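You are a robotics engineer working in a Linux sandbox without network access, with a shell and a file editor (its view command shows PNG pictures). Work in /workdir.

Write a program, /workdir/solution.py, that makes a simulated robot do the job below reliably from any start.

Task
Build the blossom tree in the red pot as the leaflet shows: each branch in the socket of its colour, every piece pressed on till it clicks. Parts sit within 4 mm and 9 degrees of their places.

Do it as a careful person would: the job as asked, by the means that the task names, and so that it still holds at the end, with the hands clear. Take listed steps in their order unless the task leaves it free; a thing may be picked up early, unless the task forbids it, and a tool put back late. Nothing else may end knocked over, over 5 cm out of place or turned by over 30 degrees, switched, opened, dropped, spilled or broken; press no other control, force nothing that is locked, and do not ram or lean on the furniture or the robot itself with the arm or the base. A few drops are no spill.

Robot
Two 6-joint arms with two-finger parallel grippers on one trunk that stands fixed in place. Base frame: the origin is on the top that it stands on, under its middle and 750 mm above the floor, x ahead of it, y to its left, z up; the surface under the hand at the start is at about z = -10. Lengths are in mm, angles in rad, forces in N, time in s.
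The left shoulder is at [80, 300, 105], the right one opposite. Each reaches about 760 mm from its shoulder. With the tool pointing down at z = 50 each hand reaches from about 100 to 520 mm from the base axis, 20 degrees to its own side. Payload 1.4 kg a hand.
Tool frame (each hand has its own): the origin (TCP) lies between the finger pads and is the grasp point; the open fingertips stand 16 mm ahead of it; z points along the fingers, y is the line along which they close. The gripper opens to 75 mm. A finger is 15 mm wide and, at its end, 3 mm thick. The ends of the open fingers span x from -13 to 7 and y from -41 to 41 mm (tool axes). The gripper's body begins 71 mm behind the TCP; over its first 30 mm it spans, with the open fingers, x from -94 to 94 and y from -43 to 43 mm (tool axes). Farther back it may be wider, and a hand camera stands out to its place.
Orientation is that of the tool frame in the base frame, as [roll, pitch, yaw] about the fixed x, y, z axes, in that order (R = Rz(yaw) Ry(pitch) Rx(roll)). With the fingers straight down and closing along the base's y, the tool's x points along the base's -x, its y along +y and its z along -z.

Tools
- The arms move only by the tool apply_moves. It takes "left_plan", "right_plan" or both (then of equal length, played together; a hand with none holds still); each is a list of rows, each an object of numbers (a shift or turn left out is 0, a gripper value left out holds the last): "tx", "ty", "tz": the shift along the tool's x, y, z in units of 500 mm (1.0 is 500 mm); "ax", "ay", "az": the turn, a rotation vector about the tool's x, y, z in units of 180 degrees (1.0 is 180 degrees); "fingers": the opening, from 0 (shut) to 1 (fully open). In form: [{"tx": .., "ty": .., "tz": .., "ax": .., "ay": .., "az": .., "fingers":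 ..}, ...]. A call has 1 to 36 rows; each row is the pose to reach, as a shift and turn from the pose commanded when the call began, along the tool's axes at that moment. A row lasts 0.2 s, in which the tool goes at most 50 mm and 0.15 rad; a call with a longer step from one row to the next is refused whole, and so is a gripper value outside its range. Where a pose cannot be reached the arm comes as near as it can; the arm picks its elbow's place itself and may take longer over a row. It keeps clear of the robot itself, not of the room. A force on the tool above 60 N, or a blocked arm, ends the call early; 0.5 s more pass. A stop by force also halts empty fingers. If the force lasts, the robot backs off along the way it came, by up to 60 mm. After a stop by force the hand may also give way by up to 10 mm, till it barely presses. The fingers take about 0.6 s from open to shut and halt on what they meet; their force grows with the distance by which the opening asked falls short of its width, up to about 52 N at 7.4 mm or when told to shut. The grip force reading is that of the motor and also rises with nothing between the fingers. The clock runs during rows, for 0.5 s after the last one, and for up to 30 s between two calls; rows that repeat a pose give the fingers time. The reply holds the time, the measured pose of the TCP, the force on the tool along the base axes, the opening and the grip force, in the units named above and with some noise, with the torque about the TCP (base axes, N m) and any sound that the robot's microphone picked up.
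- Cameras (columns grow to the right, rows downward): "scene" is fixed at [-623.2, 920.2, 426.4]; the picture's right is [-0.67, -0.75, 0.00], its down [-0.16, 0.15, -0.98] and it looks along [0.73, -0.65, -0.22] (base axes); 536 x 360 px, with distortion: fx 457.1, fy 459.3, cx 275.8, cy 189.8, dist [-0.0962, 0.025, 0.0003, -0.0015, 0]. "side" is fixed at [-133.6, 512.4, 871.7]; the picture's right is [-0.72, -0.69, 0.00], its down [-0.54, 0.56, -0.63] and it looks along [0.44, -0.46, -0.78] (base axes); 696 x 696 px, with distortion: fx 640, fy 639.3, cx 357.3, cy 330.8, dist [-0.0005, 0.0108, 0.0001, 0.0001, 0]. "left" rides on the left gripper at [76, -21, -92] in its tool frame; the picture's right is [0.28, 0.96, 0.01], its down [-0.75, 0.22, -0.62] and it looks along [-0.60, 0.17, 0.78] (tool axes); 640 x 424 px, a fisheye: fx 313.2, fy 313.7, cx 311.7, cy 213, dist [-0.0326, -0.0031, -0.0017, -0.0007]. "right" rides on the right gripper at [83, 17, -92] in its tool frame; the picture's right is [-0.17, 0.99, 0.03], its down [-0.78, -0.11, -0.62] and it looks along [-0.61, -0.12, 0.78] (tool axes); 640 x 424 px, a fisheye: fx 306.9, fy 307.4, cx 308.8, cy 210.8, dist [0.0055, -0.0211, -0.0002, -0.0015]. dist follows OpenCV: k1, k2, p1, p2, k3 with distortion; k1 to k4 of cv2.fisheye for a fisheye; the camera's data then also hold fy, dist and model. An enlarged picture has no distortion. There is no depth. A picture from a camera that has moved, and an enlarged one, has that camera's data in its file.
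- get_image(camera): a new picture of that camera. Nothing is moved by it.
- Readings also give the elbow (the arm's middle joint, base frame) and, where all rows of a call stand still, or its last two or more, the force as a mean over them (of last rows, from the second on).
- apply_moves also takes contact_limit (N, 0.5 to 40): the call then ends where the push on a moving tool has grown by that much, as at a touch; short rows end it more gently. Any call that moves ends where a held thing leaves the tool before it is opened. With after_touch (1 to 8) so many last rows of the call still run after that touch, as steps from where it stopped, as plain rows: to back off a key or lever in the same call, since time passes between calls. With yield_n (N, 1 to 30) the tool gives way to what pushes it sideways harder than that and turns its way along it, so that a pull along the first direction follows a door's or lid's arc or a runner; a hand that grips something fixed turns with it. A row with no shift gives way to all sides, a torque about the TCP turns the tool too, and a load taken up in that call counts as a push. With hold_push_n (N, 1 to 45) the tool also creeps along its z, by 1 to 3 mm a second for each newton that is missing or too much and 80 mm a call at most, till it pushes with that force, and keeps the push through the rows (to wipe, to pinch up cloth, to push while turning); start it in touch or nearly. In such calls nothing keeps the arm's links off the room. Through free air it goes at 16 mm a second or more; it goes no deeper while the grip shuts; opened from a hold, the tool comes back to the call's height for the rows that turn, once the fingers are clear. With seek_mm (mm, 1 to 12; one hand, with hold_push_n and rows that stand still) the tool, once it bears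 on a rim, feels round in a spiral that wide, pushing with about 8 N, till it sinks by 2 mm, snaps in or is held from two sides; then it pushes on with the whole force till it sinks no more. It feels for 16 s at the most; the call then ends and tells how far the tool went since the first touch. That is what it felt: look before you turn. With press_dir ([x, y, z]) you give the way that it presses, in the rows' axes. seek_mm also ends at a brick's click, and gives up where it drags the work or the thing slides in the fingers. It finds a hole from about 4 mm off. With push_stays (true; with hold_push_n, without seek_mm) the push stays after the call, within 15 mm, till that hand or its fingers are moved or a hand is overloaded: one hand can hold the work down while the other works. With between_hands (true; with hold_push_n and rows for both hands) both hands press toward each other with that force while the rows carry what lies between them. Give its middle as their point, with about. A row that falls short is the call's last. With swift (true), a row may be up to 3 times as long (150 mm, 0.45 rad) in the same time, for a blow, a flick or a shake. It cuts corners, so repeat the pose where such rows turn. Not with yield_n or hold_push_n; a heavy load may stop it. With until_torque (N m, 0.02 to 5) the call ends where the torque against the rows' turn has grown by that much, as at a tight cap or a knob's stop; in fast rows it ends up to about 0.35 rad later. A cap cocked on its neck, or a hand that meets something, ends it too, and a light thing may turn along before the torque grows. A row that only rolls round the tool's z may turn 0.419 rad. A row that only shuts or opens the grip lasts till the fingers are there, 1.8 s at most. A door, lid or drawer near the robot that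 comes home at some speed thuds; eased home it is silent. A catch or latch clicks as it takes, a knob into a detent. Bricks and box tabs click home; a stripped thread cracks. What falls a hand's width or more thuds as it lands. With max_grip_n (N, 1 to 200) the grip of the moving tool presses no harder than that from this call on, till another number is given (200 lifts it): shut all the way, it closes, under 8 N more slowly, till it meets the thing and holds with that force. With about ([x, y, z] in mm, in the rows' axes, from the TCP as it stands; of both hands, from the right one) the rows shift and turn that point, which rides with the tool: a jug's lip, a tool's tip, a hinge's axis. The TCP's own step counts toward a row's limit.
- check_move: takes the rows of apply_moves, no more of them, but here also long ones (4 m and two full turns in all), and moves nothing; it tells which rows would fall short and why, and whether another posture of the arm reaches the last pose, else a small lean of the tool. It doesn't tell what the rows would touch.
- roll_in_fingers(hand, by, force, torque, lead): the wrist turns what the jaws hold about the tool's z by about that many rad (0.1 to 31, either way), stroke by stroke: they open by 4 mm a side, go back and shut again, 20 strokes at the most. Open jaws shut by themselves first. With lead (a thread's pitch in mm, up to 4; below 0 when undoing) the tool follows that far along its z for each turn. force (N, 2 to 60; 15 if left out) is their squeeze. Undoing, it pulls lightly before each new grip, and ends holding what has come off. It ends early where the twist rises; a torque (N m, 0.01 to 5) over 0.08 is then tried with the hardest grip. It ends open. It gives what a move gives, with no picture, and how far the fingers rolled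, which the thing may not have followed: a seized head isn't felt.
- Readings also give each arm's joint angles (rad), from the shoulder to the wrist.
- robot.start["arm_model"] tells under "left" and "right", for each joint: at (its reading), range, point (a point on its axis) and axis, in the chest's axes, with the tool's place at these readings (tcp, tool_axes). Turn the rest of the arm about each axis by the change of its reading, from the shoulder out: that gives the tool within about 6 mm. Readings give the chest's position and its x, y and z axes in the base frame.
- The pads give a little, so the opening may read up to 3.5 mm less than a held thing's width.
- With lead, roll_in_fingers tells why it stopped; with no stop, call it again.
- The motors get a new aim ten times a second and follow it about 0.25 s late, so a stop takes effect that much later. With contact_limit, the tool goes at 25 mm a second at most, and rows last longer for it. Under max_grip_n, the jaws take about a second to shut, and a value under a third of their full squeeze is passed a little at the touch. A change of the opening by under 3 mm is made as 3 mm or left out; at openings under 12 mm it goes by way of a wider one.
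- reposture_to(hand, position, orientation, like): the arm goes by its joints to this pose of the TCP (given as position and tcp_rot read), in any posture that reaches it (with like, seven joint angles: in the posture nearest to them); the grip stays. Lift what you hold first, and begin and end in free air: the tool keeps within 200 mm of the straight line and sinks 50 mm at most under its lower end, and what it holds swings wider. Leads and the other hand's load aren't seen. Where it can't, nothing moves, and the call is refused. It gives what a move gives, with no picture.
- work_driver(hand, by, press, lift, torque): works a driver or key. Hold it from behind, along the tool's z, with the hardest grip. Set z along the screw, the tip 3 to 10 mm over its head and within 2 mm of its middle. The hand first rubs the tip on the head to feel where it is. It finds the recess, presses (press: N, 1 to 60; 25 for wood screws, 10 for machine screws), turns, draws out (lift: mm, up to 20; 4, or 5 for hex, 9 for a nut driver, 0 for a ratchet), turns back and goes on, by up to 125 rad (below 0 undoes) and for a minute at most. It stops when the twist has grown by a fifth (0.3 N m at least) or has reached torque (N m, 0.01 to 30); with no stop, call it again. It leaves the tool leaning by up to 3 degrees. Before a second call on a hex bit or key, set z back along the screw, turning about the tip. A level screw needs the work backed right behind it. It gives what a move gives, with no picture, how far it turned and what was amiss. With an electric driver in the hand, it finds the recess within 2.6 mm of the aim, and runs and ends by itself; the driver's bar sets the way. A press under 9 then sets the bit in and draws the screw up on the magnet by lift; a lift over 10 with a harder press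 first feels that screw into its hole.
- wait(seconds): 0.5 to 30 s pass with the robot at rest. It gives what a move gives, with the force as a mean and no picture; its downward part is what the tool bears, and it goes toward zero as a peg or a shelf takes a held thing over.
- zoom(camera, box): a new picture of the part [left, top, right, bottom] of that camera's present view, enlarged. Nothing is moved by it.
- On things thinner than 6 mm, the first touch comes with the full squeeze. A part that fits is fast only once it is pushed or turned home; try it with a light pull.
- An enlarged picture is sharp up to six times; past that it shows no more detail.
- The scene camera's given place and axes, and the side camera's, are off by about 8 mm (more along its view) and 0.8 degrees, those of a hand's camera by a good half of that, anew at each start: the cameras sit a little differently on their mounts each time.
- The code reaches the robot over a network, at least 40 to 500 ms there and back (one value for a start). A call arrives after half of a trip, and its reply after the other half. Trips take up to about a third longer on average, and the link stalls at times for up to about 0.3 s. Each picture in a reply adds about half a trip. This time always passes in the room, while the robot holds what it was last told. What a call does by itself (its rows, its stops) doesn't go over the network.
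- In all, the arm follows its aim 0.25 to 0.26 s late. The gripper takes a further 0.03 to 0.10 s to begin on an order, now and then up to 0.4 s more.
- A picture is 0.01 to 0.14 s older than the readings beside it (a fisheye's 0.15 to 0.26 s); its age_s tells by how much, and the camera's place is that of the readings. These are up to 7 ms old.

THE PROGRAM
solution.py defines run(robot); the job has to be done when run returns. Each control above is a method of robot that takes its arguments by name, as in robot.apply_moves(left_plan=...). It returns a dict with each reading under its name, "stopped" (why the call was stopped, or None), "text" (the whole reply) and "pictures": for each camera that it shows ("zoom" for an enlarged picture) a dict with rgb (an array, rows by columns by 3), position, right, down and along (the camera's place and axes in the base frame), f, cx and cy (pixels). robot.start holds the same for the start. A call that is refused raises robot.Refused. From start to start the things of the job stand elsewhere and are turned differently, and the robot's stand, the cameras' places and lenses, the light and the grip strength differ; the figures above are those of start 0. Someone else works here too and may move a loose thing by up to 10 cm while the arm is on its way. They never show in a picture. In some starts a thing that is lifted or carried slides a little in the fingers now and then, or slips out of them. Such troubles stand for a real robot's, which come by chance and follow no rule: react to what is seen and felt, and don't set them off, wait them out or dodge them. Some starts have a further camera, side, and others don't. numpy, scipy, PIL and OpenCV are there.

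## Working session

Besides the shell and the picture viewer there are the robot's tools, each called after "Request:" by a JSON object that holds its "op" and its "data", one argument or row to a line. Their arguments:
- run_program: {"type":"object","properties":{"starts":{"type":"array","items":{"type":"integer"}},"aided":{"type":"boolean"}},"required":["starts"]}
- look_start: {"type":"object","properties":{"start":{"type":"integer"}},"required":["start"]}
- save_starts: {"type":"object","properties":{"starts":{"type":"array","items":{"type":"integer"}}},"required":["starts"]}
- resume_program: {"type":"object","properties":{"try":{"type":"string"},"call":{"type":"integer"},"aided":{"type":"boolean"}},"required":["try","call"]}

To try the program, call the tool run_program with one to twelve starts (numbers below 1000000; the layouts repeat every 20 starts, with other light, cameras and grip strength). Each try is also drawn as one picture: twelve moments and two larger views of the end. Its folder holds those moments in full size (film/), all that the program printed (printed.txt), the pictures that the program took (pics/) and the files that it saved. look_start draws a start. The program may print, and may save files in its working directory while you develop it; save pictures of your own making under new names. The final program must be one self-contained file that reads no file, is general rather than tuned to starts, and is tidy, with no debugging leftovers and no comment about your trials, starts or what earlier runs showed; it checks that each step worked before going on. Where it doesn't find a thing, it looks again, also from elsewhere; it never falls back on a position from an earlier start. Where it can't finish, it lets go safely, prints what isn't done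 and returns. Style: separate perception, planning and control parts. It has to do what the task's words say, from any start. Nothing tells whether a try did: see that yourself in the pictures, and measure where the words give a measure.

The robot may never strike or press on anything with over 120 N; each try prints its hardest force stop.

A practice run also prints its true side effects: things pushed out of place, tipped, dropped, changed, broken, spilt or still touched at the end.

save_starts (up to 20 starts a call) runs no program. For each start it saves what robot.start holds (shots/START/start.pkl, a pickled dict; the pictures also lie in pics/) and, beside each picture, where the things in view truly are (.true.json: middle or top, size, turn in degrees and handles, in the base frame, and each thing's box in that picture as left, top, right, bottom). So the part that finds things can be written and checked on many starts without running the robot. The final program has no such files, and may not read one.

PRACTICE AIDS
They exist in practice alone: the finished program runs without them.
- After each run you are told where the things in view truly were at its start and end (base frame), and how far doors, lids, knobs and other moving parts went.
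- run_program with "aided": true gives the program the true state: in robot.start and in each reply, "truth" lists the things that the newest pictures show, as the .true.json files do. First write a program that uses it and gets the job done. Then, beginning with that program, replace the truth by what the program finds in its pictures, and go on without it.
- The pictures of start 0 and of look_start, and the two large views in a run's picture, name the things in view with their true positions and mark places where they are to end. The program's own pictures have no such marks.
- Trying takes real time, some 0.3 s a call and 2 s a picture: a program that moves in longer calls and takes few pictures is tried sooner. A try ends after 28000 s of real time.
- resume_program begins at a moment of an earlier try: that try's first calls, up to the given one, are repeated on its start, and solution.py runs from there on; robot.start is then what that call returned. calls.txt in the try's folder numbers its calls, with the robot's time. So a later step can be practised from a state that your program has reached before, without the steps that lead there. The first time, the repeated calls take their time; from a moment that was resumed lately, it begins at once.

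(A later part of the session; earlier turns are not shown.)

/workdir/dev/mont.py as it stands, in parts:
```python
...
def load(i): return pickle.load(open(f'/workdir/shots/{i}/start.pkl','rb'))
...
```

```bash
cd /workdir; cat src/40_planning.py src/50_control.py src/60_job.py
```

```text
# ======================================================================================
# Planning: free space, paths, viewpoints and grasps
# ======================================================================================

FAR = 40.0  # clearances beyond this are not told apart
JOINT_MARGIN = 0.05


def moved_balls(frames, balls):
    centres = carry(frames, balls[:, :3])
    return np.concatenate([centres, np.broadcast_to(balls[:, 3:], centres.shape[:-1] + (1,))], -1)


def ball_gaps(first, second):
    return (cdist(first[:, :3], second[:, :3]) - second[:, 3]).min(1) - first[:, 3]


class Space:
    """What one arm, with what it holds, has to keep clear of at this moment."""

    def __init__(self, belief, arm, opening=None, ignore=()):
        self.arm, self.table, self.boxes, self.clumps = arm, belief.table, list(belief.fixtures), []
        self.hand = hand_balls(arm.opening if opening is None else opening, arm.mount[:3, 3])
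        for thing in belief.things:
            if thing in ignore:
                continue
            balls, frame = belief.scale * thing.shape.balls, thing.pose()
            self.boxes += [(frame @ pose(at=belief.scale * middle[:3, 3]), belief.scale * half)
                           for middle, half in thing.shape.boxes]
            if thing.holder is arm:
                self.hand = np.vstack([self.hand, moved_balls(thing.local, balls)])
            elif len(balls):
                self.clumps.append(moved_balls(frame, balls))
        for other in belief.arms:
            if other is not arm and other not in ignore:
                frames = [other.base @ frame for frame in links(other.joints())[:5]] + [other.pose()]
                parts = LINK_BALLS + [hand_balls(other.opening, other.mount[:3, 3])]
                self.clumps += [moved_balls(f, b + [0, 0, 0, 10]) for f, b in zip(frames, parts)]
        middles = [clump[:, :3].mean(0) for clump in self.clumps]
        self.bounds = [(m, (norm(c[:, :3] - m, axis=1) + c[:, 3]).max())
                       for m, c in zip(middles, self.clumps)]

    def gaps(self, balls):
        """The clearance of each ball."""
        centres, radii = balls[:, :3], balls[:, 3]
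        gaps = np.minimum(centres[:, 2] - self.table - radii, FAR)
        for middle, half in self.boxes:
            beyond = abs(carry(inverse(middle), centres)) - half
            gaps = np.minimum(gaps, norm(np.maximum(beyond, 0), axis=1) - radii)
        for clump, (middle, radius) in zip(self.clumps, self.bounds):
            near = cdist(centres, [middle])[:, 0] - radii - radius < gaps
            if near.any():
                gaps[near] = np.minimum(gaps[near], ball_gaps(balls[near], clump))
        return gaps

    def clearance(self, joints):
        """The least clearance of the arm in each posture, from the room and from itself."""
        joints = np.atleast_2d(joints)
        frames = [self.arm.base @ frame for frame in links(np.nan_to_num(joints))]
        hand = moved_balls(frames[5] @ TOOL_AT_ZERO, self.hand)
        limbs = [moved_balls(frame, balls) for frame, balls in zip(frames, LINK_BALLS)]
        moving = np.concatenate(limbs[1:] + [hand], 1)
        gaps = self.gaps(moving.reshape(-1, 4)).reshape(len(joints), -1).min(1)
        own = [ball_gaps(h, body).min() for h, body in zip(hand, np.concatenate(limbs[:2], 1))]
        return np.where((self.arm.room(joints) > JOINT_MARGIN / 2) & (np.array(own) > 0), gaps, -FAR)

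    def in_sight(self, eye, target, spare):
        """Whether nothing stands between an eye and the surroundings of a target."""
        near = target + spare * unit(eye - target)
        ray = ball_row([*near, 4], [*eye, 1], 30)
        return all(ball_gaps(ray, clump).min() > 0 for clump in self.clumps)


def plan_path(space, start, goal, gap, rng, rounds=250):
    """Joint postures from start to goal that keep a gap, or as much of it as the ends allow."""
    ends = np.array([start, goal])
    end_gaps = space.clearance(ends) - 0.7

    def free_part(a, b):
        way = np.linspace(a, b, int(norm(b - a) / 0.02) + 2)
        for first in range(0, len(way), 16):
            part = way[first:first + 16]
            need = np.minimum(gap, (end_gaps + 25 * cdist(part, ends)).min(1))
            blocked = space.clearance(part) < need
            if blocked.any():
                return way[max(0, first + blocked.argmax() - 3)], False
        return b, True

    def grow(tree, towards):
        branch = min(tree, key=lambda path: norm(path[-1] - towards))
        reached, whole = free_part(branch[-1], towards)
        tree.append(branch + [reached])
        return whole

    trees, joined = ([[start]], [[goal]]), False
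    if grow(trees[0], goal):
        return [start, goal]
    for attempt in range(rounds):
        first, second = trees[attempt % 2], trees[1 - attempt % 2]
        sampled = start + rng.uniform(-0.1, 1.1) * (goal - start) + rng.normal(0, 0.25, 6)
        grow(first, sampled - rng.uniform(0, 0.5) * np.array([0, 0.5, 1, 0, 0, 0]))
        joined = grow(second, first[-1][-1])
        if joined:
            break
    if not joined:
        return None
    rest, path = trees[0][-1][1:] + trees[1][-1][::-1], [start]
    while rest:
        skip = next((i for i in range(len(rest) - 1, 0, -1) if free_part(path[-1], rest[i])[1]), 0)
        path, rest = path + [rest[skip]], rest[skip + 1:]
    return path


def viewpoints(space, target, distance, gap, rng, cost=None, spare=25.0, count=3000):
    """Postures from which the arm's camera sees a target past its fingers, the best first.

    cost(joints, directions) rates postures; by default the nearest one is the best.
    """
    arm = space.arm
    outward = target - arm.base[:3, 3]
    turns = tool_turn(np.arctan2(outward[1], outward[0]) + rng.uniform(-1.9, 1.9, count),
                      rng.uniform(-0.3, 1.0, count), rng.normal(0, 0.25, count))
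    rays = unit(np.c_[rng.uniform(-0.3, 0.3, count), rng.uniform(-0.42, -0.2, count), np.ones(count)])
    in_tool = carry(arm.mount, rays * rng.uniform(*distance, (count, 1)))
    tools = pose(turns, target - (turns @ in_tool[..., None])[..., 0])
    joints = arm.joints_for(tools)
    usable = (arm.room(joints) > 2 * JOINT_MARGIN) & (abs(joints[:, 4]) < 1.1)
    joints, eyes = joints[usable], (tools[usable] @ arm.mount)[:, :3, 3]
    costs = cost(joints, unit(target - eyes)) if cost else norm(joints - arm.joints(), axis=1)
    for i in np.argsort(costs):
        if space.clearance(joints[i])[0] >= gap and space.in_sight(eyes[i], target, spare):
            yield joints[i]
# ======================================================================================
# Control: moving the soft arms, gripping, pressing and taking pictures
# ======================================================================================


class Trouble(Exception):
    """A step did not work out; it may be tried again."""


def frame_of(axes, at):
    return pose(Rotation.from_matrix(np.array(axes, float).T).as_matrix(), at)


def camera_frame(data):
    return frame_of([data["right"], data["down"], data["along"]], data["position"])


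def rows_needed(start, end):
    step = inverse(start) @ end
    return max(norm(step[:3, 3]) / 40, norm(turn_vector(step)) / 0.13)


class Hand:
    """Drives one arm by joint aims, which it sends as tool poses."""

    def __init__(self, robot, belief, side):
        self.robot, self.side, self.reply, self.heard = robot, side, robot.start, ""
        self.from_base = pose(at=-SHOULDERS[side])
        self.lens = robot.get_image(camera=side)["pictures"][side]
        self.mount = inverse(self.measured()) @ self.from_base @ camera_frame(self.lens)
        self.aim = joints_for(self.measured())
        self.arm = Arm(belief, side, self.mount, self.aim)
        belief.arms.append(self.arm)

    def value(self, name):
        return np.array(self.reply[f"{self.side}_{name}"], float)

    def measured(self):
        rotation = Rotation.from_euler("xyz", self.value("tcp_rot")).as_matrix()
        return self.from_base @ pose(rotation, self.value("position"))

    def sync(self):
        self.arm.read(joints_for(self.measured()), float(self.value("opening")))

    def play(self, aims, opening=None, **options):
        """Runs through joint aims, one for each row."""
        steps = [self.aim]
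        for aim in aims:
            if not np.isfinite(aim).all():
                raise Trouble("a pose is out of reach")
            count = int(rows_needed(tool_pose(steps[-1]), tool_pose(aim)) / 1.1) + 1
            steps += list(np.linspace(steps[-1], aim, count + 1)[1:])
        for first in range(1, len(steps), 36):
            self.send(np.array(steps[first:first + 36]), opening, options)

    def send(self, aims, opening, options):
        steps = inverse(tool_pose(self.aim)) @ tool_pose(aims)
        rows = [dict(zip(("tx", "ty", "tz", "ax", "ay", "az"), map(float, row)))
                for row in np.c_[steps[:, :3, 3] / 500, turn_vector(steps) / np.pi]]
        if opening is not None:
            rows[0]["fingers"] = float(np.clip(opening / FULL_OPENING, 0, 1))
        try:
            self.reply = self.robot.apply_moves(**{f"{self.side}_plan": rows}, **options)
        except self.robot.Refused as refusal:
            raise Trouble(f"a move was refused: {refusal}") from None
        self.sync()
        self.heard += "".join(str(value) for key, value in self.reply.items() if "sound" in key)
        short = any("out of reach" in key for key in self.reply)
        if short or self.reply["stopped"]:
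            self.aim = self.arm.reading
            raise Trouble(self.reply["stopped"] or "the arm fell short")
        self.aim = aims[-1]

    def follow(self, path, opening=None, pace=1.0):
        """Goes along true joint postures and slows down at each of them."""
        corners, aims = [self.aim] + [self.arm.reading_for(joints) for joints in path[1:]], []
        for start, end in zip(corners, corners[1:]):
            tools = tool_pose(np.linspace(start, end, 9))
            length = sum(rows_needed(a, b) for a, b in zip(tools, tools[1:])) / pace
            count = np.arange(int(1.1 * length) + 3)
            speeds = np.minimum(np.minimum(count, count[::-1]) + 1, 3)
            aims += list(start + np.outer(np.cumsum(speeds) / speeds.sum(), end - start))
        self.play(aims, opening)

    def picture(self, target=None, size=None):
        """An enlarged picture of a ball around a target, or else a wide one."""
        height, width = np.shape(self.lens["rgb"])[:2]
        middle, half = np.array([self.lens["cx"], 0]), np.full(2, 0.4 * height)
        if target is not None:
            seen = carry(inverse(self.arm.camera()), target)
            angle = np.arctan2(norm(seen[:2]), seen[2])
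            middle = [self.lens["cx"], self.lens["cy"]] + self.lens["f"] * angle * unit(seen[:2])
            half = np.full(2, np.clip(self.lens["f"] * size / 2 / norm(seen), 50, 0.45 * height))
        middle = np.clip(middle, half, [width, height] - half)
        corners = [float(v) for v in np.r_[middle - half, middle + half]]
        data = self.robot.zoom(camera=self.side, box=corners)["pictures"]["zoom"]
        reading = joints_for(self.from_base @ camera_frame(data) @ inverse(self.mount))
        return Picture(data, self.arm, reading, self.arm.opening)
# ======================================================================================
# The job
# ======================================================================================

ROBOT_FIXTURES = [box((-200, -65, -50), (65, 65, 700)), box((15, -410, -50), (105, 410, 25))]
UNSEEN_GROUND = [box((130, -700, -50), (700, 900, 75)), box((310, -30, 0), (700, 270, 160)),
                 box((420, -400, 0), (800, 900, 270))]
LOOKOUTS = {"left": (-45, -15, 25), "right": (55, 25, -5)}  # headings, degrees
KIT_AREA, FLOWER_AREA = ((110, 500), (-120, 620)), ((100, 540), (-540, 120))


class Crew:
    """Both hands with what they know: moves that avoid the room, and looking at things."""

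    def __init__(self, robot):
        self.belief, self.rng = Belief(), np.random.default_rng(0)
        self.belief.fixtures = ROBOT_FIXTURES + UNSEEN_GROUND
        self.hands = [Hand(robot, self.belief, side) for side in SHOULDERS]
        self.left, self.right = self.hands

    def space(self, hand, **options):
        return Space(self.belief, hand.arm, **options)

    def go(self, hand, goals, gap=14.0, opening=None, tries=3):
        """Moves to the first of some postures that a free path leads to."""
        space = self.space(hand, opening=opening)
        for goal, _ in zip(goals, range(tries)):
            path = plan_path(space, hand.arm.joints(), goal, gap, self.rng)
            if path:
                hand.follow(path, opening)
                return True
        return False

    def face(self, hand, target, distance, gap=14.0, opening=None, **options):
        """Brings a hand's camera to where it sees a target."""
        space = self.space(hand, opening=opening)
        return self.go(hand, viewpoints(space, target, distance, gap, self.rng, **options), gap,
                       opening)

    def lookout(self, hand, heading):
        """The high posture near the shoulder from which a hand overlooks the table."""
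        place = SHOULDERS[hand.side] + about(Z, heading * DEG) @ [235, 0, 80]
        return hand.arm.offset + joints_for(hand.from_base @ pose(tool_turn(heading * DEG, 0.16), place))

    def look(self, hand, things, target=None, size=None):
        picture = hand.picture(things[0].centre() if target is None else target,
                               size or 1.25 * things[0].shape.size)
        return observe(self.belief, picture, things)


class Survey:
    """Finds the parts and calibrates the arms on them."""

    def __init__(self, crew):
        self.crew, self.belief, self.seen_from = crew, crew.belief, {}

    def learn_camera(self, hand):
        """Draws the hand back, then finds the camera's colour cast and its place on the hand."""
        arm = hand.arm
        hand.follow([arm.joints(), self.crew.lookout(hand, 0)], opening=30)
        for heading in (0,) + LOOKOUTS[hand.side]:
            hand.follow([arm.joints(), self.crew.lookout(hand, heading)], opening=30)
            arm.gains = arm.gains * grey_gains(hand.picture().rgb[:150])
            before, shares = self.belief.snapshot(), []
            for opening in (30, FULL_OPENING):
                hand.play([hand.aim], opening)
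                picture = hand.picture(carry(arm.pose(), 5 * Z), opening + 45)
                shares.append(observe(self.belief, picture, [arm]).get(arm, 0))
            if min(shares) > 0.7:
                return
            self.belief.restore(before)
        raise Trouble(f"the {hand.side} camera does not show the fingers")

    def overlook(self, hand, headings):
        pictures = []
        for heading in headings:
            self.crew.go(hand, [self.crew.lookout(hand, heading)])
            pictures.append(hand.picture())
        return pictures

    def fresh_view(self, hand, thing, distance, gap, stride=1.0):
        """A picture of a thing from a posture unlike those that the hand has looked from."""
        earlier = self.seen_from.setdefault(hand.side, [hand.arm.joints()])
        self.crew.face(hand, thing.centre(), distance, gap, spare=0.75 * distance[0],
                       cost=lambda joints, _: (abs(cdist(joints, earlier).min(1) - stride)
                                               + 0.2 * norm(joints - earlier[-1], axis=1)))
        earlier.append(hand.arm.joints())
        return hand.picture(thing.centre(), 1.3 * thing.shape.size)

    def find(self, hand, name, shape, height, yaws, pictures, doubt, **search):
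        """Adds a thing to the belief; looks again from other headings till it is found."""
        thing = self.belief.add(name, shape, upright((-500, 0, 0)), height)
        for aside in (0, -15, 15, -30):
            if aside:
                pictures = self.overlook(hand, np.add(LOOKOUTS[hand.side], aside))
            before, results = self.belief.snapshot(), []
            for _, frame in sweep(self.belief, pictures, shape, height, KIT_AREA, yaws, **search):
                for picture in pictures:
                    thing.stand(frame, height, doubt)
                    share = observe(self.belief, picture, [thing]).get(thing, 0)
                    results.append((share * picture.share_shown(thing), self.belief.snapshot(), picture))
                    self.belief.restore(before)
            share, state, picture = max(results, key=lambda result: result[0])
            if share > 0.55:
                self.belief.restore(state)
                hand.sync()
                return thing, picture
        raise Trouble(f"the {name} was not found")

    def calibrate(self):
        """Finds the pot and learns the arms' errors from views of it."""
        crew, belief = self.crew, self.belief
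        for hand in crew.hands:
            self.learn_camera(hand)
        unknown = belief.cov.copy()
        pot, first = self.find(crew.left, "pot", pot_shape(), POT_HEIGHT, np.arange(-60, 61, 6) * DEG,
                               self.overlook(crew.left, LOOKOUTS["left"][:1]), 20.0,
                               sizes=np.linspace(0.85, 1.15, 7), cell=3.0)
        pictures = [first]
        for hand in crew.hands:
            for stride in (0.5, 0.9, 1.3, 1.3, 1.3):
                pictures.append(self.fresh_view(hand, pot, (190, 280), 30.0, stride))
                observe(belief, pictures[-1], [pot])
            crew.go(hand, [crew.lookout(hand, LOOKOUTS[hand.side][1])], 30.0)
        # The first updates were linearised far from the truth, so the pictures are taken in anew.
        belief.cov = np.pad(unknown, (0, 6))
        pot.stand(upright(pot.pose()[:3, 3], yaw_of(pot.pose())), POT_HEIGHT, 20.0)
        for picture in pictures:
            observe(belief, picture, [pot])
        for hand in crew.hands:
            hand.sync()
        return pot

    def find_wood(self):
        """Finds the trunk and the branches, and from them the furniture of the work place."""
        left = self.crew.left
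        pictures = self.overlook(left, LOOKOUTS["left"])
        trunk, _ = self.find(left, "trunk", trunk_shape(), TRUNK_IN_STAND,
                             np.arange(0, 360, 6) * DEG, pictures, 3.0)
        branches = {colour: self.find(left, f"{colour} branch", branch_shape(colour), BRANCH_IN_RACK,
                                      np.arange(0, 360, 3) * DEG, pictures, 3.0)[0]
                    for colour in SOCKETS}
        for branch in branches.values():
            branch.loosen(0, DEG)
        for thing in [trunk, *branches.values()]:
            observe(self.belief, self.fresh_view(left, thing, (150, 240), 15.0), self.belief.things)
        return trunk, branches
```

```bash
cd /workdir; cat dev/dbg.py dev/e1.py dev/ed.py dev/build.py dev/m.py; ls runs; ls shots/0 shots/0/pics
```

```text
from core import *
import core,pickle,time,os
np.set_printoptions(precision=2,suppress=True,linewidth=170)
def draw(belief,pic,owners=None,size=533,text='',crop=False):
    owners=owners or belief.things+belief.arms
    os_=outlines(belief,pic,owners);tc=inverse(pic.arm.camera())
    for o in os_: o.place(pic,tc)
    x0=np.zeros(2);sd=pic.size.max()
    if crop and os_:
        u=np.vstack([o.pixels for o in os_]);lo,hi=u.min(0)-15,u.max(0)+15;sd=(hi-lo).max();x0=(lo+hi)/2-sd/2
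    k=size/sd;im=cv2.warpAffine(pic.rgb[...,::-1],np.array([[k,0,-k*x0[0]],[0,k,-k*x0[1]]]),(size,size),flags=cv2.INTER_LINEAR)
    im=(255*(np.clip(im,0,255)/255)**.75).astype(np.uint8)
    for o in os_:
        r,s=find_edges(pic,o,max(2.5,.5*o.per_mm))
        for u,a,b in zip(o.pixels,r,s):
            cv2.circle(im,tuple(int(v) for v in np.round((u-x0)*k*16)),13,(255,255,0) if b>.08 and abs(a)<max(1.2,.3*o.per_mm) else (255,0,255),-1,cv2.LINE_AA,4)
    im=np.ascontiguousarray(im[::-1,::-1])
    cv2.putText(im,text,(4,14),0,.45,(0,0,0),3);cv2.putText(im,text,(4,14),0,.45,(255,255,255),1)
    return im
def sheet(ims,name='a',cols=3):
    ims=list(ims);ims+=[ims[0]*0]*(-len(ims)%cols)
    cv2.imwrite(f'/workdir/view/{name}.png',np.vstack([np.hstack(ims[i:i+cols]) for i in range(0,len(ims),cols)]))
def p6(T): return np.r_[T[:3,3],Rotation.from_matrix(T[:3,:3]).as_euler('xyz',degrees=True)]
def nm(o): return getattr(o,'name',None) or o.side
def sh(s): return ' '.join(f'{nm(o)}:{v:.2f}' for o,v in s.items())
def armstr(a): return f'{a.side} off{a.offset/DEG} sag{a.sag/DEG} base{p6(a.base)}'
class Log:
    f=None;n=0;calls=0;t0=time.time();depth=0;time=0
def log(*a):
    if Log.f is None: Log.f=open('log.txt','w')
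    print(f'[{Log.calls} {Log.time:.0f}s {time.time()-Log.t0:.0f}]',*a,file=Log.f,flush=True)
class Spy:
    def __init__(s,r): s.r=r;s.start=r.start;s.Refused=r.Refused
    def __getattr__(s,k):
        if k.startswith('__') or k=='r': raise AttributeError(k)
        def f(**kw):
            Log.calls+=1;r=getattr(s.r,k)(**kw);Log.time=r.get('time',Log.time)
            x={k:v for k,v in r.items() if not k.startswith(('left_','right_','chest','truth','text','time','pictures','left joints','right joints')) and v}
            if x and k=='apply_moves': log('REPLY',x)
            if r.get('truth'): Log.truth=r['truth']
            return r
        return f
    def __getstate__(s): return {}
def hook(job=None):
    """log every picture once, with the belief as it stands when the next robot call is made"""
    ob,lo,pi,se=core.observe,core.locate,Hand.picture,Hand.send;pend=[]
    def flush():
        for p in pend:
            B=p.arm.belief
            if hasattr(p,'txt'): cv2.imwrite(f'ov_{p.n:04d}.jpg',draw(B,p,size=640,text=f'{p.n} {p.arm.side} {p.txt}'))
        pend.clear()
    def observe(B,p,o):
        s=ob(B,p,o)
        if not Log.depth: p.txt=sh(s);log('see',p.n,p.arm.side,p.txt,'| miss' if not s else '','s=%.4f'%B.scale)
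        return s
    def locate(B,p,t,*a,**k):
        Log.depth+=1;s=lo(B,p,t,*a,**k);Log.depth-=1;p.txt=f'loc {t.name}:{s:.2f}';log('locate',p.n,p.arm.side,p.txt);return s
    def picture(s,*a,**k):
        flush();p=pi(s,*a,**k);p.n=Log.calls;pend.append(p);p.txt=''
        if getattr(Log,'keep',1):
            rgb=p.rgb;p.rgb=None;pickle.dump(p,open(f'pic_{p.n:04d}.pkl','wb'));p.rgb=rgb
        return p
    def send(s,*a,**k): flush();return se(s,*a,**k)
    core.observe=observe;core.locate=locate;Hand.picture=picture;Hand.send=send;Log.flush=flush;log('start')
def loadpic(run,n):
    import glob
    d=glob.glob(f'/workdir/runs/{run}')[0];p=pickle.load(open(f'{d}/pic_{n:04d}.pkl','rb'))
    p.rgb=cv2.GaussianBlur((cv2.imread(sorted(glob.glob(f'{d}/pics/*_zoom.png'),key=lambda f:int(f.split('/')[-1].split('_')[0]))[sorted(glob.glob(f'{d}/pic_*.pkl')).index(f'{d}/pic_{n:04d}.pkl')])[...,::-1]*p.arm.gains).astype(np.float32),(0,0),.8);return p
from dbg import *
def run(robot):
    hook();crew=Crew(Spy(robot));S=Survey(crew);B=crew.belief
    pot=S.calibrate()
    for a in B.arms: log(armstr(a))
    trunk,br=S.find_wood()
    for a in B.arms: log(armstr(a))
    for t in B.things: log(t.name,p6(t.pose()),(t.pose()[2,3]-B.table)/B.scale,p6(inverse(trunk.pose())@t.pose()))
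    S.overlook(crew.right,(25,-5));Log.flush();log('end')
def sub(f,a,b):
    import glob
    f=glob.glob(f'/workdir/src/{f}*')[0] if f[0].isdigit() else f
    s=open(f).read();assert s.count(a)==1,(f,a,s.count(a));open(f,'w').write(s.replace(a,b,1))
def swap(f,start,end,new):
    import glob
    f=glob.glob(f'/workdir/src/{f}*')[0] if f[0].isdigit() else f
    s=open(f).read();assert s.count(start)==1,(start,s.count(start));i=s.index(start);j=s.index(end,i+len(start)) if end else len(s);open(f,'w').write(s[:i]+new+s[j:])
import sys,glob
src='\n\n'.join(open(f).read() for f in sorted(glob.glob('/workdir/src/*.py')))
open('/workdir/dev/core.py','w').write(src)
if len(sys.argv)>1:
    if sys.argv[1]=='final': open('/workdir/solution.py','w').write(src)
    else: open('/workdir/solution.py','w').write("import sys; sys.path.insert(0,'/workdir/dev')\n"+open(sys.argv[1]).read())
import sys,cv2,numpy as np
# usage: m.py out cols width files...
out,cols,w=sys.argv[1],int(sys.argv[2]),int(sys.argv[3]); fs=sys.argv[4:]
ims=[]
for f in fs:
    im=cv2.imread(f)
    s=w/im.shape[1]
    im=cv2.resize(im,None,fx=s,fy=s,interpolation=cv2.INTER_AREA if s<1 else cv2.INTER_CUBIC)
    cv2.putText(im,f.split('/')[-1][:-4],(4,14),0,0.5,(0,0,0),3);cv2.putText(im,f.split('/')[-1][:-4],(4,14),0,0.5,(255,255,255),1)
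    ims.append(im)
rows=[]
for i in range(0,len(ims),cols):
    r=ims[i:i+cols]; h=max(x.shape[0] for x in r)
    R=np.zeros((h,w*cols,3),np.uint8)
    for j,x in enumerate(r): R[:x.shape[0],j*w:j*w+min(w,x.shape[1])]=x[:,:w]
    rows.append(R)
cv2.imwrite('/workdir/view/'+out+'.png',np.vstack(rows))
002_start5
003_start5
004_start0
005_start0
006_start1
006_start11
006_start14
006_start8
007_start3
008_start0
009_start0
010_start0
011_start0
011_start10
011_start12
011_start14
011_start15
011_start18
012_start0
013_start0
013_start14
013_start18
013_start7
shots/0:
pics
start.pkl

shots/0/pics:
000_left.json
000_left.png
000_left.true.json
000_right.json
000_right.png
000_right.true.json
000_scene.json
000_scene.png
000_scene.true.json
000_side.json
000_side.png
000_side.true.json
```

View /workdir/start0/pics/000_side.png

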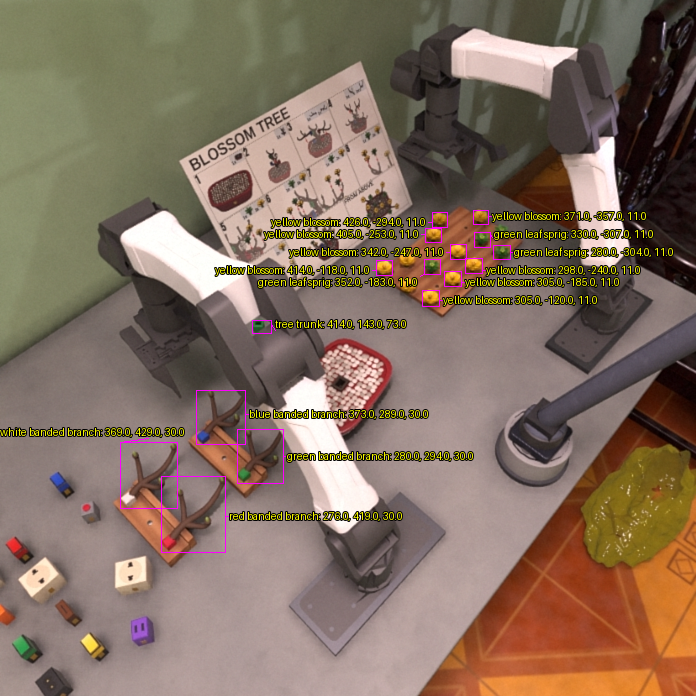

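```bash
cd /workdir; cat runs/013_start14/log.txt; echo; cat runs/013_start18/log.txt | awk '!/miss/' | cut -c1-200 | tail -50; ls runs/013_start14 runs/013_start18; cd dev; python3 m.py a 4 400 ../runs/013_start14/ov_00{04,06,08,12,14,16,18,20}.jpg 2>&1 | tail -1
```

```text
[0 0s 0] start
[7 6s 6] see 7 left left:0.99  s=1.0000
[9 7s 7] see 9 left left:0.88  s=1.0000
[14 13s 12] see 14 right  | miss s=1.0000
[16 14s 14] see 16 right  | miss s=1.0000
[20 20s 18] see 20 right  | miss s=1.0000
[22 21s 20] see 22 right  | miss s=1.0000
[26 26s 23] see 26 right  | miss s=1.0000
[28 27s 25] see 28 right  | miss s=1.0000
[32 31s 28] see 32 right  | miss s=1.0000
[34 33s 30] see 34 right  | miss s=1.0000

[0 0s 0] start
[7 6s 6] see 7 left left:0.95  s=1.0000
[9 8s 8] see 9 left left:0.94  s=1.0000
[14 13s 13] see 14 right right:0.92  s=1.0000
[16 15s 15] see 16 right right:0.98  s=1.0000
[18 20s 19] see 18 left pot:0.71  s=0.9701
[20 23s 21] see 20 left pot:0.65  s=0.9790
[22 26s 23] see 22 left pot:0.52  s=0.9604
[24 30s 27] see 24 left pot:0.49  s=0.9599
[26 33s 29] see 26 left pot:0.55  s=0.9611
[28 42s 35] see 28 left pot:0.49  s=0.9574
[31 53s 41] see 31 right pot:0.61  s=0.9575
[33 56s 44] see 33 right pot:0.92  s=0.9583
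[35 61s 48] see 35 right pot:0.88  s=0.9575
[37 70s 54] see 37 right pot:0.85  s=0.9587
[39 75s 58] see 39 right pot:0.93  s=0.9585
[40 82s 61] see 18 left pot:0.65  s=0.9571
[40 82s 61] see 20 left pot:0.66  s=0.9635
[40 82s 62] see 22 left pot:0.63  s=0.9584
[40 82s 62] see 24 left pot:0.62  s=0.9560
[40 82s 62] see 26 left pot:0.41  s=0.9556
[40 82s 62] see 28 left pot:0.54  s=0.9557
[40 82s 62] see 31 right pot:0.48  s=0.9557
[40 82s 62] see 33 right pot:0.83  s=0.9554
[40 82s 62] see 35 right pot:0.86  s=0.9553
[40 82s 62] see 37 right pot:0.88  s=0.9550
[40 82s 63] see 39 right pot:0.94  s=0.9550
[40 82s 63] left off[ 0.95 -1.3   0.32  1.26  1.95 -1.87] sag[0.   0.07 0.11 0.4  0.52 0.47] base[ 48.8  296.46 103.18   1.    -1.29   0.96]
[40 82s 63] right off[-0.63 -0.16  0.16  0.47  1.27 -4.14] sag[0.   0.08 0.1  0.18 0.59 0.54] base[  48.93 -290.34  104.61   -0.47   -1.51   -0.62]
[46 91s 71] see 42 left trunk:0.90  s=0.9553
[46 91s 71] see 44 left trunk:0.82  s=0.9556
[46 91s 71] see 46 left trunk:0.88  s=0.9549
[46 91s 71] see 46 left trunk:0.42  s=0.9550
[46 91s 72] see 46 left red branch:0.76  s=0.9559
[46 91s 73] see 44 left red branch:0.78  s=0.9554
[46 91s 73] see 46 left red branch:0.69  s=0.9556
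[46 91s 73] see 44 left blue branch:0.77  s=0.9556
[46 91s 73] see 46 left blue branch:0.76  s=0.9557
[46 91s 73] see 46 left blue branch:0.57  s=0.9553
[46 91s 74] see 46 left white branch:0.76  s=0.9559
[46 91s 75] see 46 left white branch:0.53  s=0.9578
[46 91s 76] see 44 left green branch:0.78  s=0.9558
[46 91s 76] see 46 left green branch:0.76  s=0.9557
[46 91s 76] see 46 left green branch:0.42  s=0.9558
[46 91s 76] see 44 left green branch:0.42  s=0.9557
[46 91s 76] see 46 left green branch:0.42  s=0.9560
[52 107s 88] see 52 left green branch:0.49  s=0.9556
[52 107s 88] see 52 left green branch:0.76  s=0.9557
[58 117s 98] see 56 left green branch:0.76  s=0.9560
[64 129s 109] see 64 left green branch:0.48  s=0.9560
runs/013_start14:
calls.txt
film
film.png
log.txt
ov_0005.jpg
ov_0007.jpg
ov_0009.jpg
ov_0012.jpg
ov_0014.jpg
ov_0016.jpg
ov_0018.jpg
ov_0020.jpg
ov_0022.jpg
ov_0024.jpg
ov_0026.jpg
ov_0028.jpg
ov_0030.jpg
ov_0032.jpg
pic_0005.pkl
pic_0007.pkl
pic_0009.pkl
pic_0012.pkl
pic_0014.pkl
pic_0016.pkl
pic_0018.pkl
pic_0020.pkl
pic_0022.pkl
pic_0024.pkl
pic_0026.pkl
pic_0028.pkl
pic_0030.pkl
pic_0032.pkl
pic_0034.pkl
pics
printed.txt
solution.py

runs/013_start18:
calls.txt
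film
film.png
log.txt
ov_0005.jpg
ov_0007.jpg
ov_0009.jpg
ov_0012.jpg
ov_0014.jpg
ov_0016.jpg
ov_0018.jpg
ov_0020.jpg
ov_0022.jpg
ov_0024.jpg
ov_0026.jpg
ov_0028.jpg
ov_0031.jpg
ov_0033.jpg
ov_0035.jpg
ov_0037.jpg
ov_0039.jpg
ov_0042.jpg
ov_0044.jpg
ov_0046.jpg
ov_0048.jpg
ov_0050.jpg
ov_0052.jpg
ov_0054.jpg
ov_0056.jpg
ov_0058.jpg
ov_0060.jpg
ov_0062.jpg
pic_0005.pkl
pic_0007.pkl
pic_0009.pkl
pic_0012.pkl
pic_0014.pkl
pic_0016.pkl
pic_0018.pkl
pic_0020.pkl
pic_0022.pkl
pic_0024.pkl
pic_0026.pkl
pic_0028.pkl
pic_0031.pkl
pic_0033.pkl
pic_0035.pkl
pic_0037.pkl
pic_0039.pkl
pic_0042.pkl
pic_0044.pkl
pic_0046.pkl
pic_0048.pkl
pic_0050.pkl
pic_0052.pkl
pic_0054.pkl
pic_0056.pkl
pic_0058.pkl
pic_0060.pkl
pic_0062.pkl
pic_0064.pkl
pics
printed.txt
solution.py
AttributeError: 'NoneType' object has no attribute 'shape'
```

```bash
cd /workdir/dev; python3 m.py a 4 400 ../runs/013_start14/ov_00{12,14,16,20}.jpg ../runs/013_start18/ov_00{20,24,26,31,42,44,46,52}.jpg 2>&1 | tail -1
```

```text
(no output)
```

View /workdir/view/a.png

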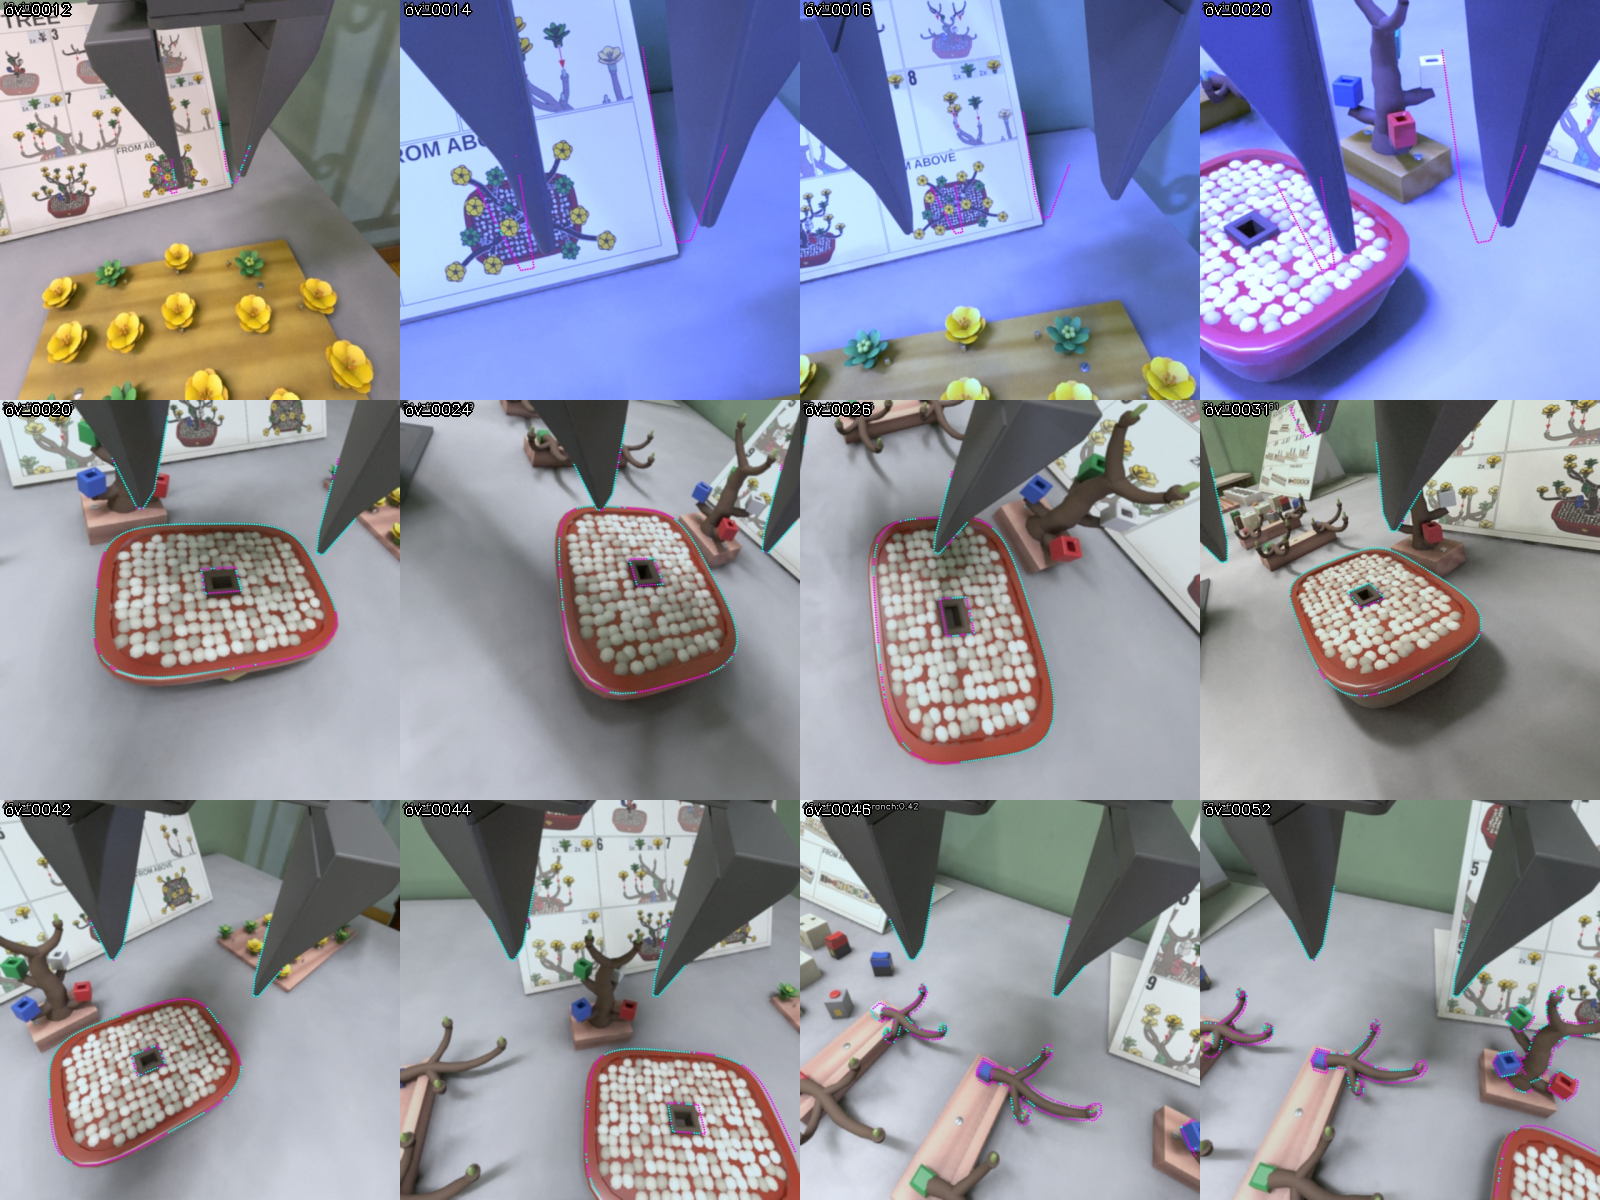

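```bash
cd /workdir/dev; python3 m.py a 2 800 ../runs/013_start18/ov_00{20,28}.jpg 2>&1 | tail -1
```

```text
(no output)
```

View /workdir/view/a.png

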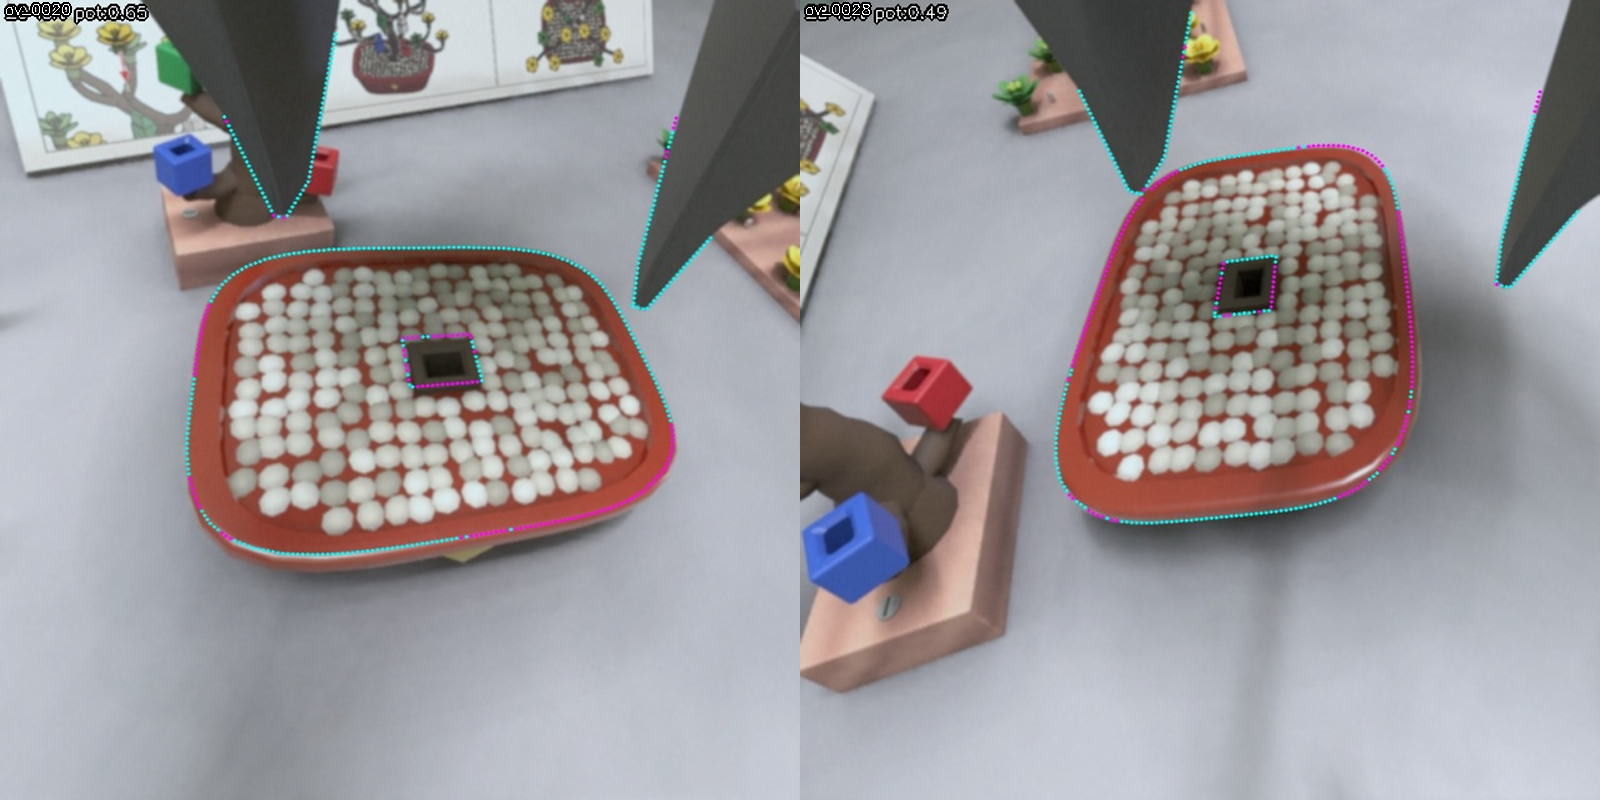

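```bash
cd /workdir; python3 - <<'E'
import json,glob,collections
c=collections.Counter();ex={}
for f in glob.glob('shots/*/pics/*.true.json'):
    d=json.load(open(f))
    d=d if isinstance(d,list) else d.get('things',d)
    for t in d:
        c[t['name']]+=1;ex[t['name']]=t
for k in c: print(c[k],ex[k])
E
cat dev/u3.py; sed -n 1,200p dev/edge0.py | grep -n "^def \|^class " ; cat runs/013_start0/log.txt | awk '!/miss/' | tail -16 | cut -c1-220
```

```text
80 {'name': 'tree trunk', 'centre': [419.0, 71.0, 82.0], 'size': [77.0, 59.0, 160.0], 'yaw': -96.0, 'tilt': 0, 'foot_top_z': [2.0, 163.0], 'box': [-15, 110, 91, 274]}
80 {'name': 'red banded branch', 'centre': [317.0, 362.0, 39.0], 'size': [107.0, 63.0, 69.0], 'yaw': -68.0, 'tilt': 1, 'foot_top_z': [4.0, 74.0], 'box': [365, -41, 534, 96]}
80 {'name': 'blue banded branch', 'centre': [397.0, 221.0, 39.0], 'size': [103.0, 60.0, 69.0], 'yaw': 59.0, 'tilt': 1, 'foot_top_z': [4.0, 74.0], 'box': [129, 76, 305, 191]}
80 {'name': 'white banded branch', 'centre': [411.0, 360.0, 39.0], 'size': [74.0, 84.0, 69.0], 'yaw': -144.0, 'tilt': 1, 'foot_top_z': [4.0, 74.0], 'box': [353, 115, 480, 216]}
80 {'name': 'green banded branch', 'centre': [304.0, 238.0, 39.0], 'size': [74.0, 77.0, 69.0], 'yaw': 132.0, 'tilt': 1, 'foot_top_z': [4.0, 74.0], 'box': [130, -79, 332, 54]}
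640 {'name': 'yellow blossom', 'centre': [357.0, -321.0, 20.0], 'size': [30.0, 29.0, 23.0], 'yaw': -111.0, 'tilt': 0, 'foot_top_z': [8.0, 31.0]}
240 {'name': 'green leaf sprig', 'centre': [309.0, -259.0, 20.0], 'size': [30.0, 29.0, 23.0], 'yaw': -101.0, 'tilt': 0, 'foot_top_z': [8.0, 31.0]}
import edge0
from edge0 import *
D5=pickle.load(open('../runs/005_start0/data.pkl','rb'));V=[];x=pickle.load(open('ba0.pkl','rb'))['x']
for p in D5['pics']:
    print(p['cam'],p['tag'],p['f'],'dist' in p,p['read']['left_opening'],p['read']['right_opening'])
    if p['cam']=='left':
        r=p['read'];M=pose(Rot.from_euler('xyz',r['left_tcp_rot']).as_matrix(),r['left_position'])
        V.append(dict(p=p,C=ortho(inv(M)@campose(p))@pose(rv(np.radians(x[6:9])),x[9:12]),scene=p['tag'],group=0))
C=ortho(np.mean([w['C'] for w in V],0))
for w in V:w['C']=C
def fing(q,op):
    so=[]
    for s in(1,-1):
        rims=[np.array([[f,s*(op/2+i),z],[b,s*(op/2+i),z],[f2,s*(op/2+o),z],[b,s*(op/2+o),z]]) for z,f,f2,b,i,o in q['s']]
        so+=[('finger',np.vstack(rims[i:i+2])) for i in range(len(rims)-1)]
        so+=[('finger#',np.vstack([rims[-1],[[7,s*op/2,-70],[7,s*(op/2+24),-70],[-90,s*op/2,-70],[-90,s*(op/2+24),-70]]]))]
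    return [('hand' if c=='finger#' else c,x) for c,x in so]
f=fit(lambda q:{t:fing(q,75*t) for t in(1,.4,.16,0)},dict(s=[[16,7,7,-5,0,2.7],[1,7,7,-17,0,4.7],[-11,7,7,-29,.5,6.3]]),{'*':1,'s':[[0,0,0,3,0,1],[3,0,0,5,0,2],[0,0,0,5,2,2]]},V,[4,4,3,3,2,2,1,1,.5,.5,.5],vs=(3,.005))
print(f,V[0]['d']);overlay([v for v in V if 'dist' not in v['p']],'a',2,700)
4:def lathe(prof,at=(0,0,0)): return np.vstack([np.c_[CIRC*r,np.full(len(CIRC),z)] for r,z in prof])+at
5:def block(levels,at=(0,0,0),yaw=0,rnd=0.):
11:def limb(knots,n=8):
18:def like(c,cls):
20:def outline(p,C,solids,step=5):
42:def search(p,x,n,cls,L):
53:def dpose(d): return pose(rv(d[3:]),d[:3])
54:def flat(prm): return np.concatenate([np.ravel(np.array(v,float)) for v in prm.values()])
55:def unflat(prm,v):
59:def fit(build,prm,sig,views,ranges,vs=(.3,.002),verbose=True):
85:def overlay(ws,name,cols=3,size=533,crop=True):
99:def P6(v): return pose(rz(np.radians(v[5]))@rv(np.radians([v[3],v[4],0])),v[:3])
100:def put(T,so): return [(c,app(T,x)) for c,x in so]
101:def pin(at,k):
104:def branch(q,c):
110:def trunk(q):
119:def pin(at,k):
122:def branch(q,c):
128:def oval(levels,n):
131:def pot(q):
134:def finger(q,op):
[47 84s 70] see 45 left green branch:0.60  s=1.0100
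[47 84s 70] see 47 left green branch:0.58  s=1.0105
[49 97s 78] see 49 left pot:1.00 trunk:0.94 blue branch:0.91  s=1.0087
[51 104s 83] see 51 left red branch:0.83 white branch:0.90 green branch:0.56  s=1.0081
[53 107s 86] see 53 left pot:0.74 blue branch:0.85 green branch:0.79  s=1.0081
[55 111s 89] see 55 left red branch:0.84 blue branch:0.60 white branch:0.90  s=1.0089
[57 115s 92] see 57 left pot:0.88 trunk:1.00 red branch:0.86 blue branch:0.89 green branch:0.83  s=1.0086
[57 115s 92] left off[ 0.65  1.22 -0.24  2.26  0.92  5.75] sag[0.   0.08 0.19 0.19 1.27 0.57] base[ 65.52 291.7  109.71   0.23  -1.68   0.65]
[57 115s 92] right off[ 1.3  -0.58  0.46  0.42 -7.58  0.65] sag[ 0.   -0.    0.16  0.69  0.81  0.5 ] base[  56.87 -290.14  108.9     0.51    0.71    1.3 ]
[57 115s 92] pot [281.96 131.17  35.6   -0.1    0.38  12.22] 43.01058954015544 [-128.84   -5.74   20.02   -0.1     0.53    7.62]
[57 115s 92] trunk [409.97 147.24  15.92   0.02  -0.15   4.6 ] 23.496110666889024 [0. 0. 0. 0. 0. 0.]
[57 115s 92] red branch [264.45 471.08  12.57   0.3    0.17 -85.71] 20.17961439528094 [-119.08  334.47   -3.15    0.15    0.15  -90.31]
[57 115s 92] blue branch [365.38 341.39  13.05   0.02   0.69 -85.73] 20.653815640637212 [-28.87 197.11  -2.86  -0.13   0.67 -90.33]
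[57 115s 92] white branch [357.34 477.66  13.01   0.15   0.47 -85.61] 20.616319969342822 [-25.96 333.58  -2.95  -0.     0.45 -90.21]
[57 115s 92] green branch [271.91 337.03  12.89  -0.15   0.63 -85.78] 20.489376661192825 [-122.4   200.25   -2.79   -0.3     0.61  -90.38]
[61 120s 96] end
```

```bash
cd /workdir/dev; ls ../runs/013_start0/ov*; python3 m.py a 4 400 $(ls ../runs/013_start0/ov* | tail -16) 2>&1 | tail -1
```

```text
../runs/013_start0/ov_0005.jpg
../runs/013_start0/ov_0007.jpg
../runs/013_start0/ov_0009.jpg
../runs/013_start0/ov_0012.jpg
../runs/013_start0/ov_0014.jpg
../runs/013_start0/ov_0016.jpg
../runs/013_start0/ov_0018.jpg
../runs/013_start0/ov_0020.jpg
../runs/013_start0/ov_0022.jpg
../runs/013_start0/ov_0024.jpg
../runs/013_start0/ov_0026.jpg
../runs/013_start0/ov_0028.jpg
../runs/013_start0/ov_0031.jpg
../runs/013_start0/ov_0033.jpg
../runs/013_start0/ov_0035.jpg
../runs/013_start0/ov_0037.jpg
../runs/013_start0/ov_0040.jpg
../runs/013_start0/ov_0043.jpg
../runs/013_start0/ov_0045.jpg
../runs/013_start0/ov_0047.jpg
../runs/013_start0/ov_0049.jpg
../runs/013_start0/ov_0051.jpg
../runs/013_start0/ov_0053.jpg
../runs/013_start0/ov_0055.jpg
../runs/013_start0/ov_0057.jpg
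../runs/013_start0/ov_0059.jpg
../runs/013_start0/ov_0061.jpg
```

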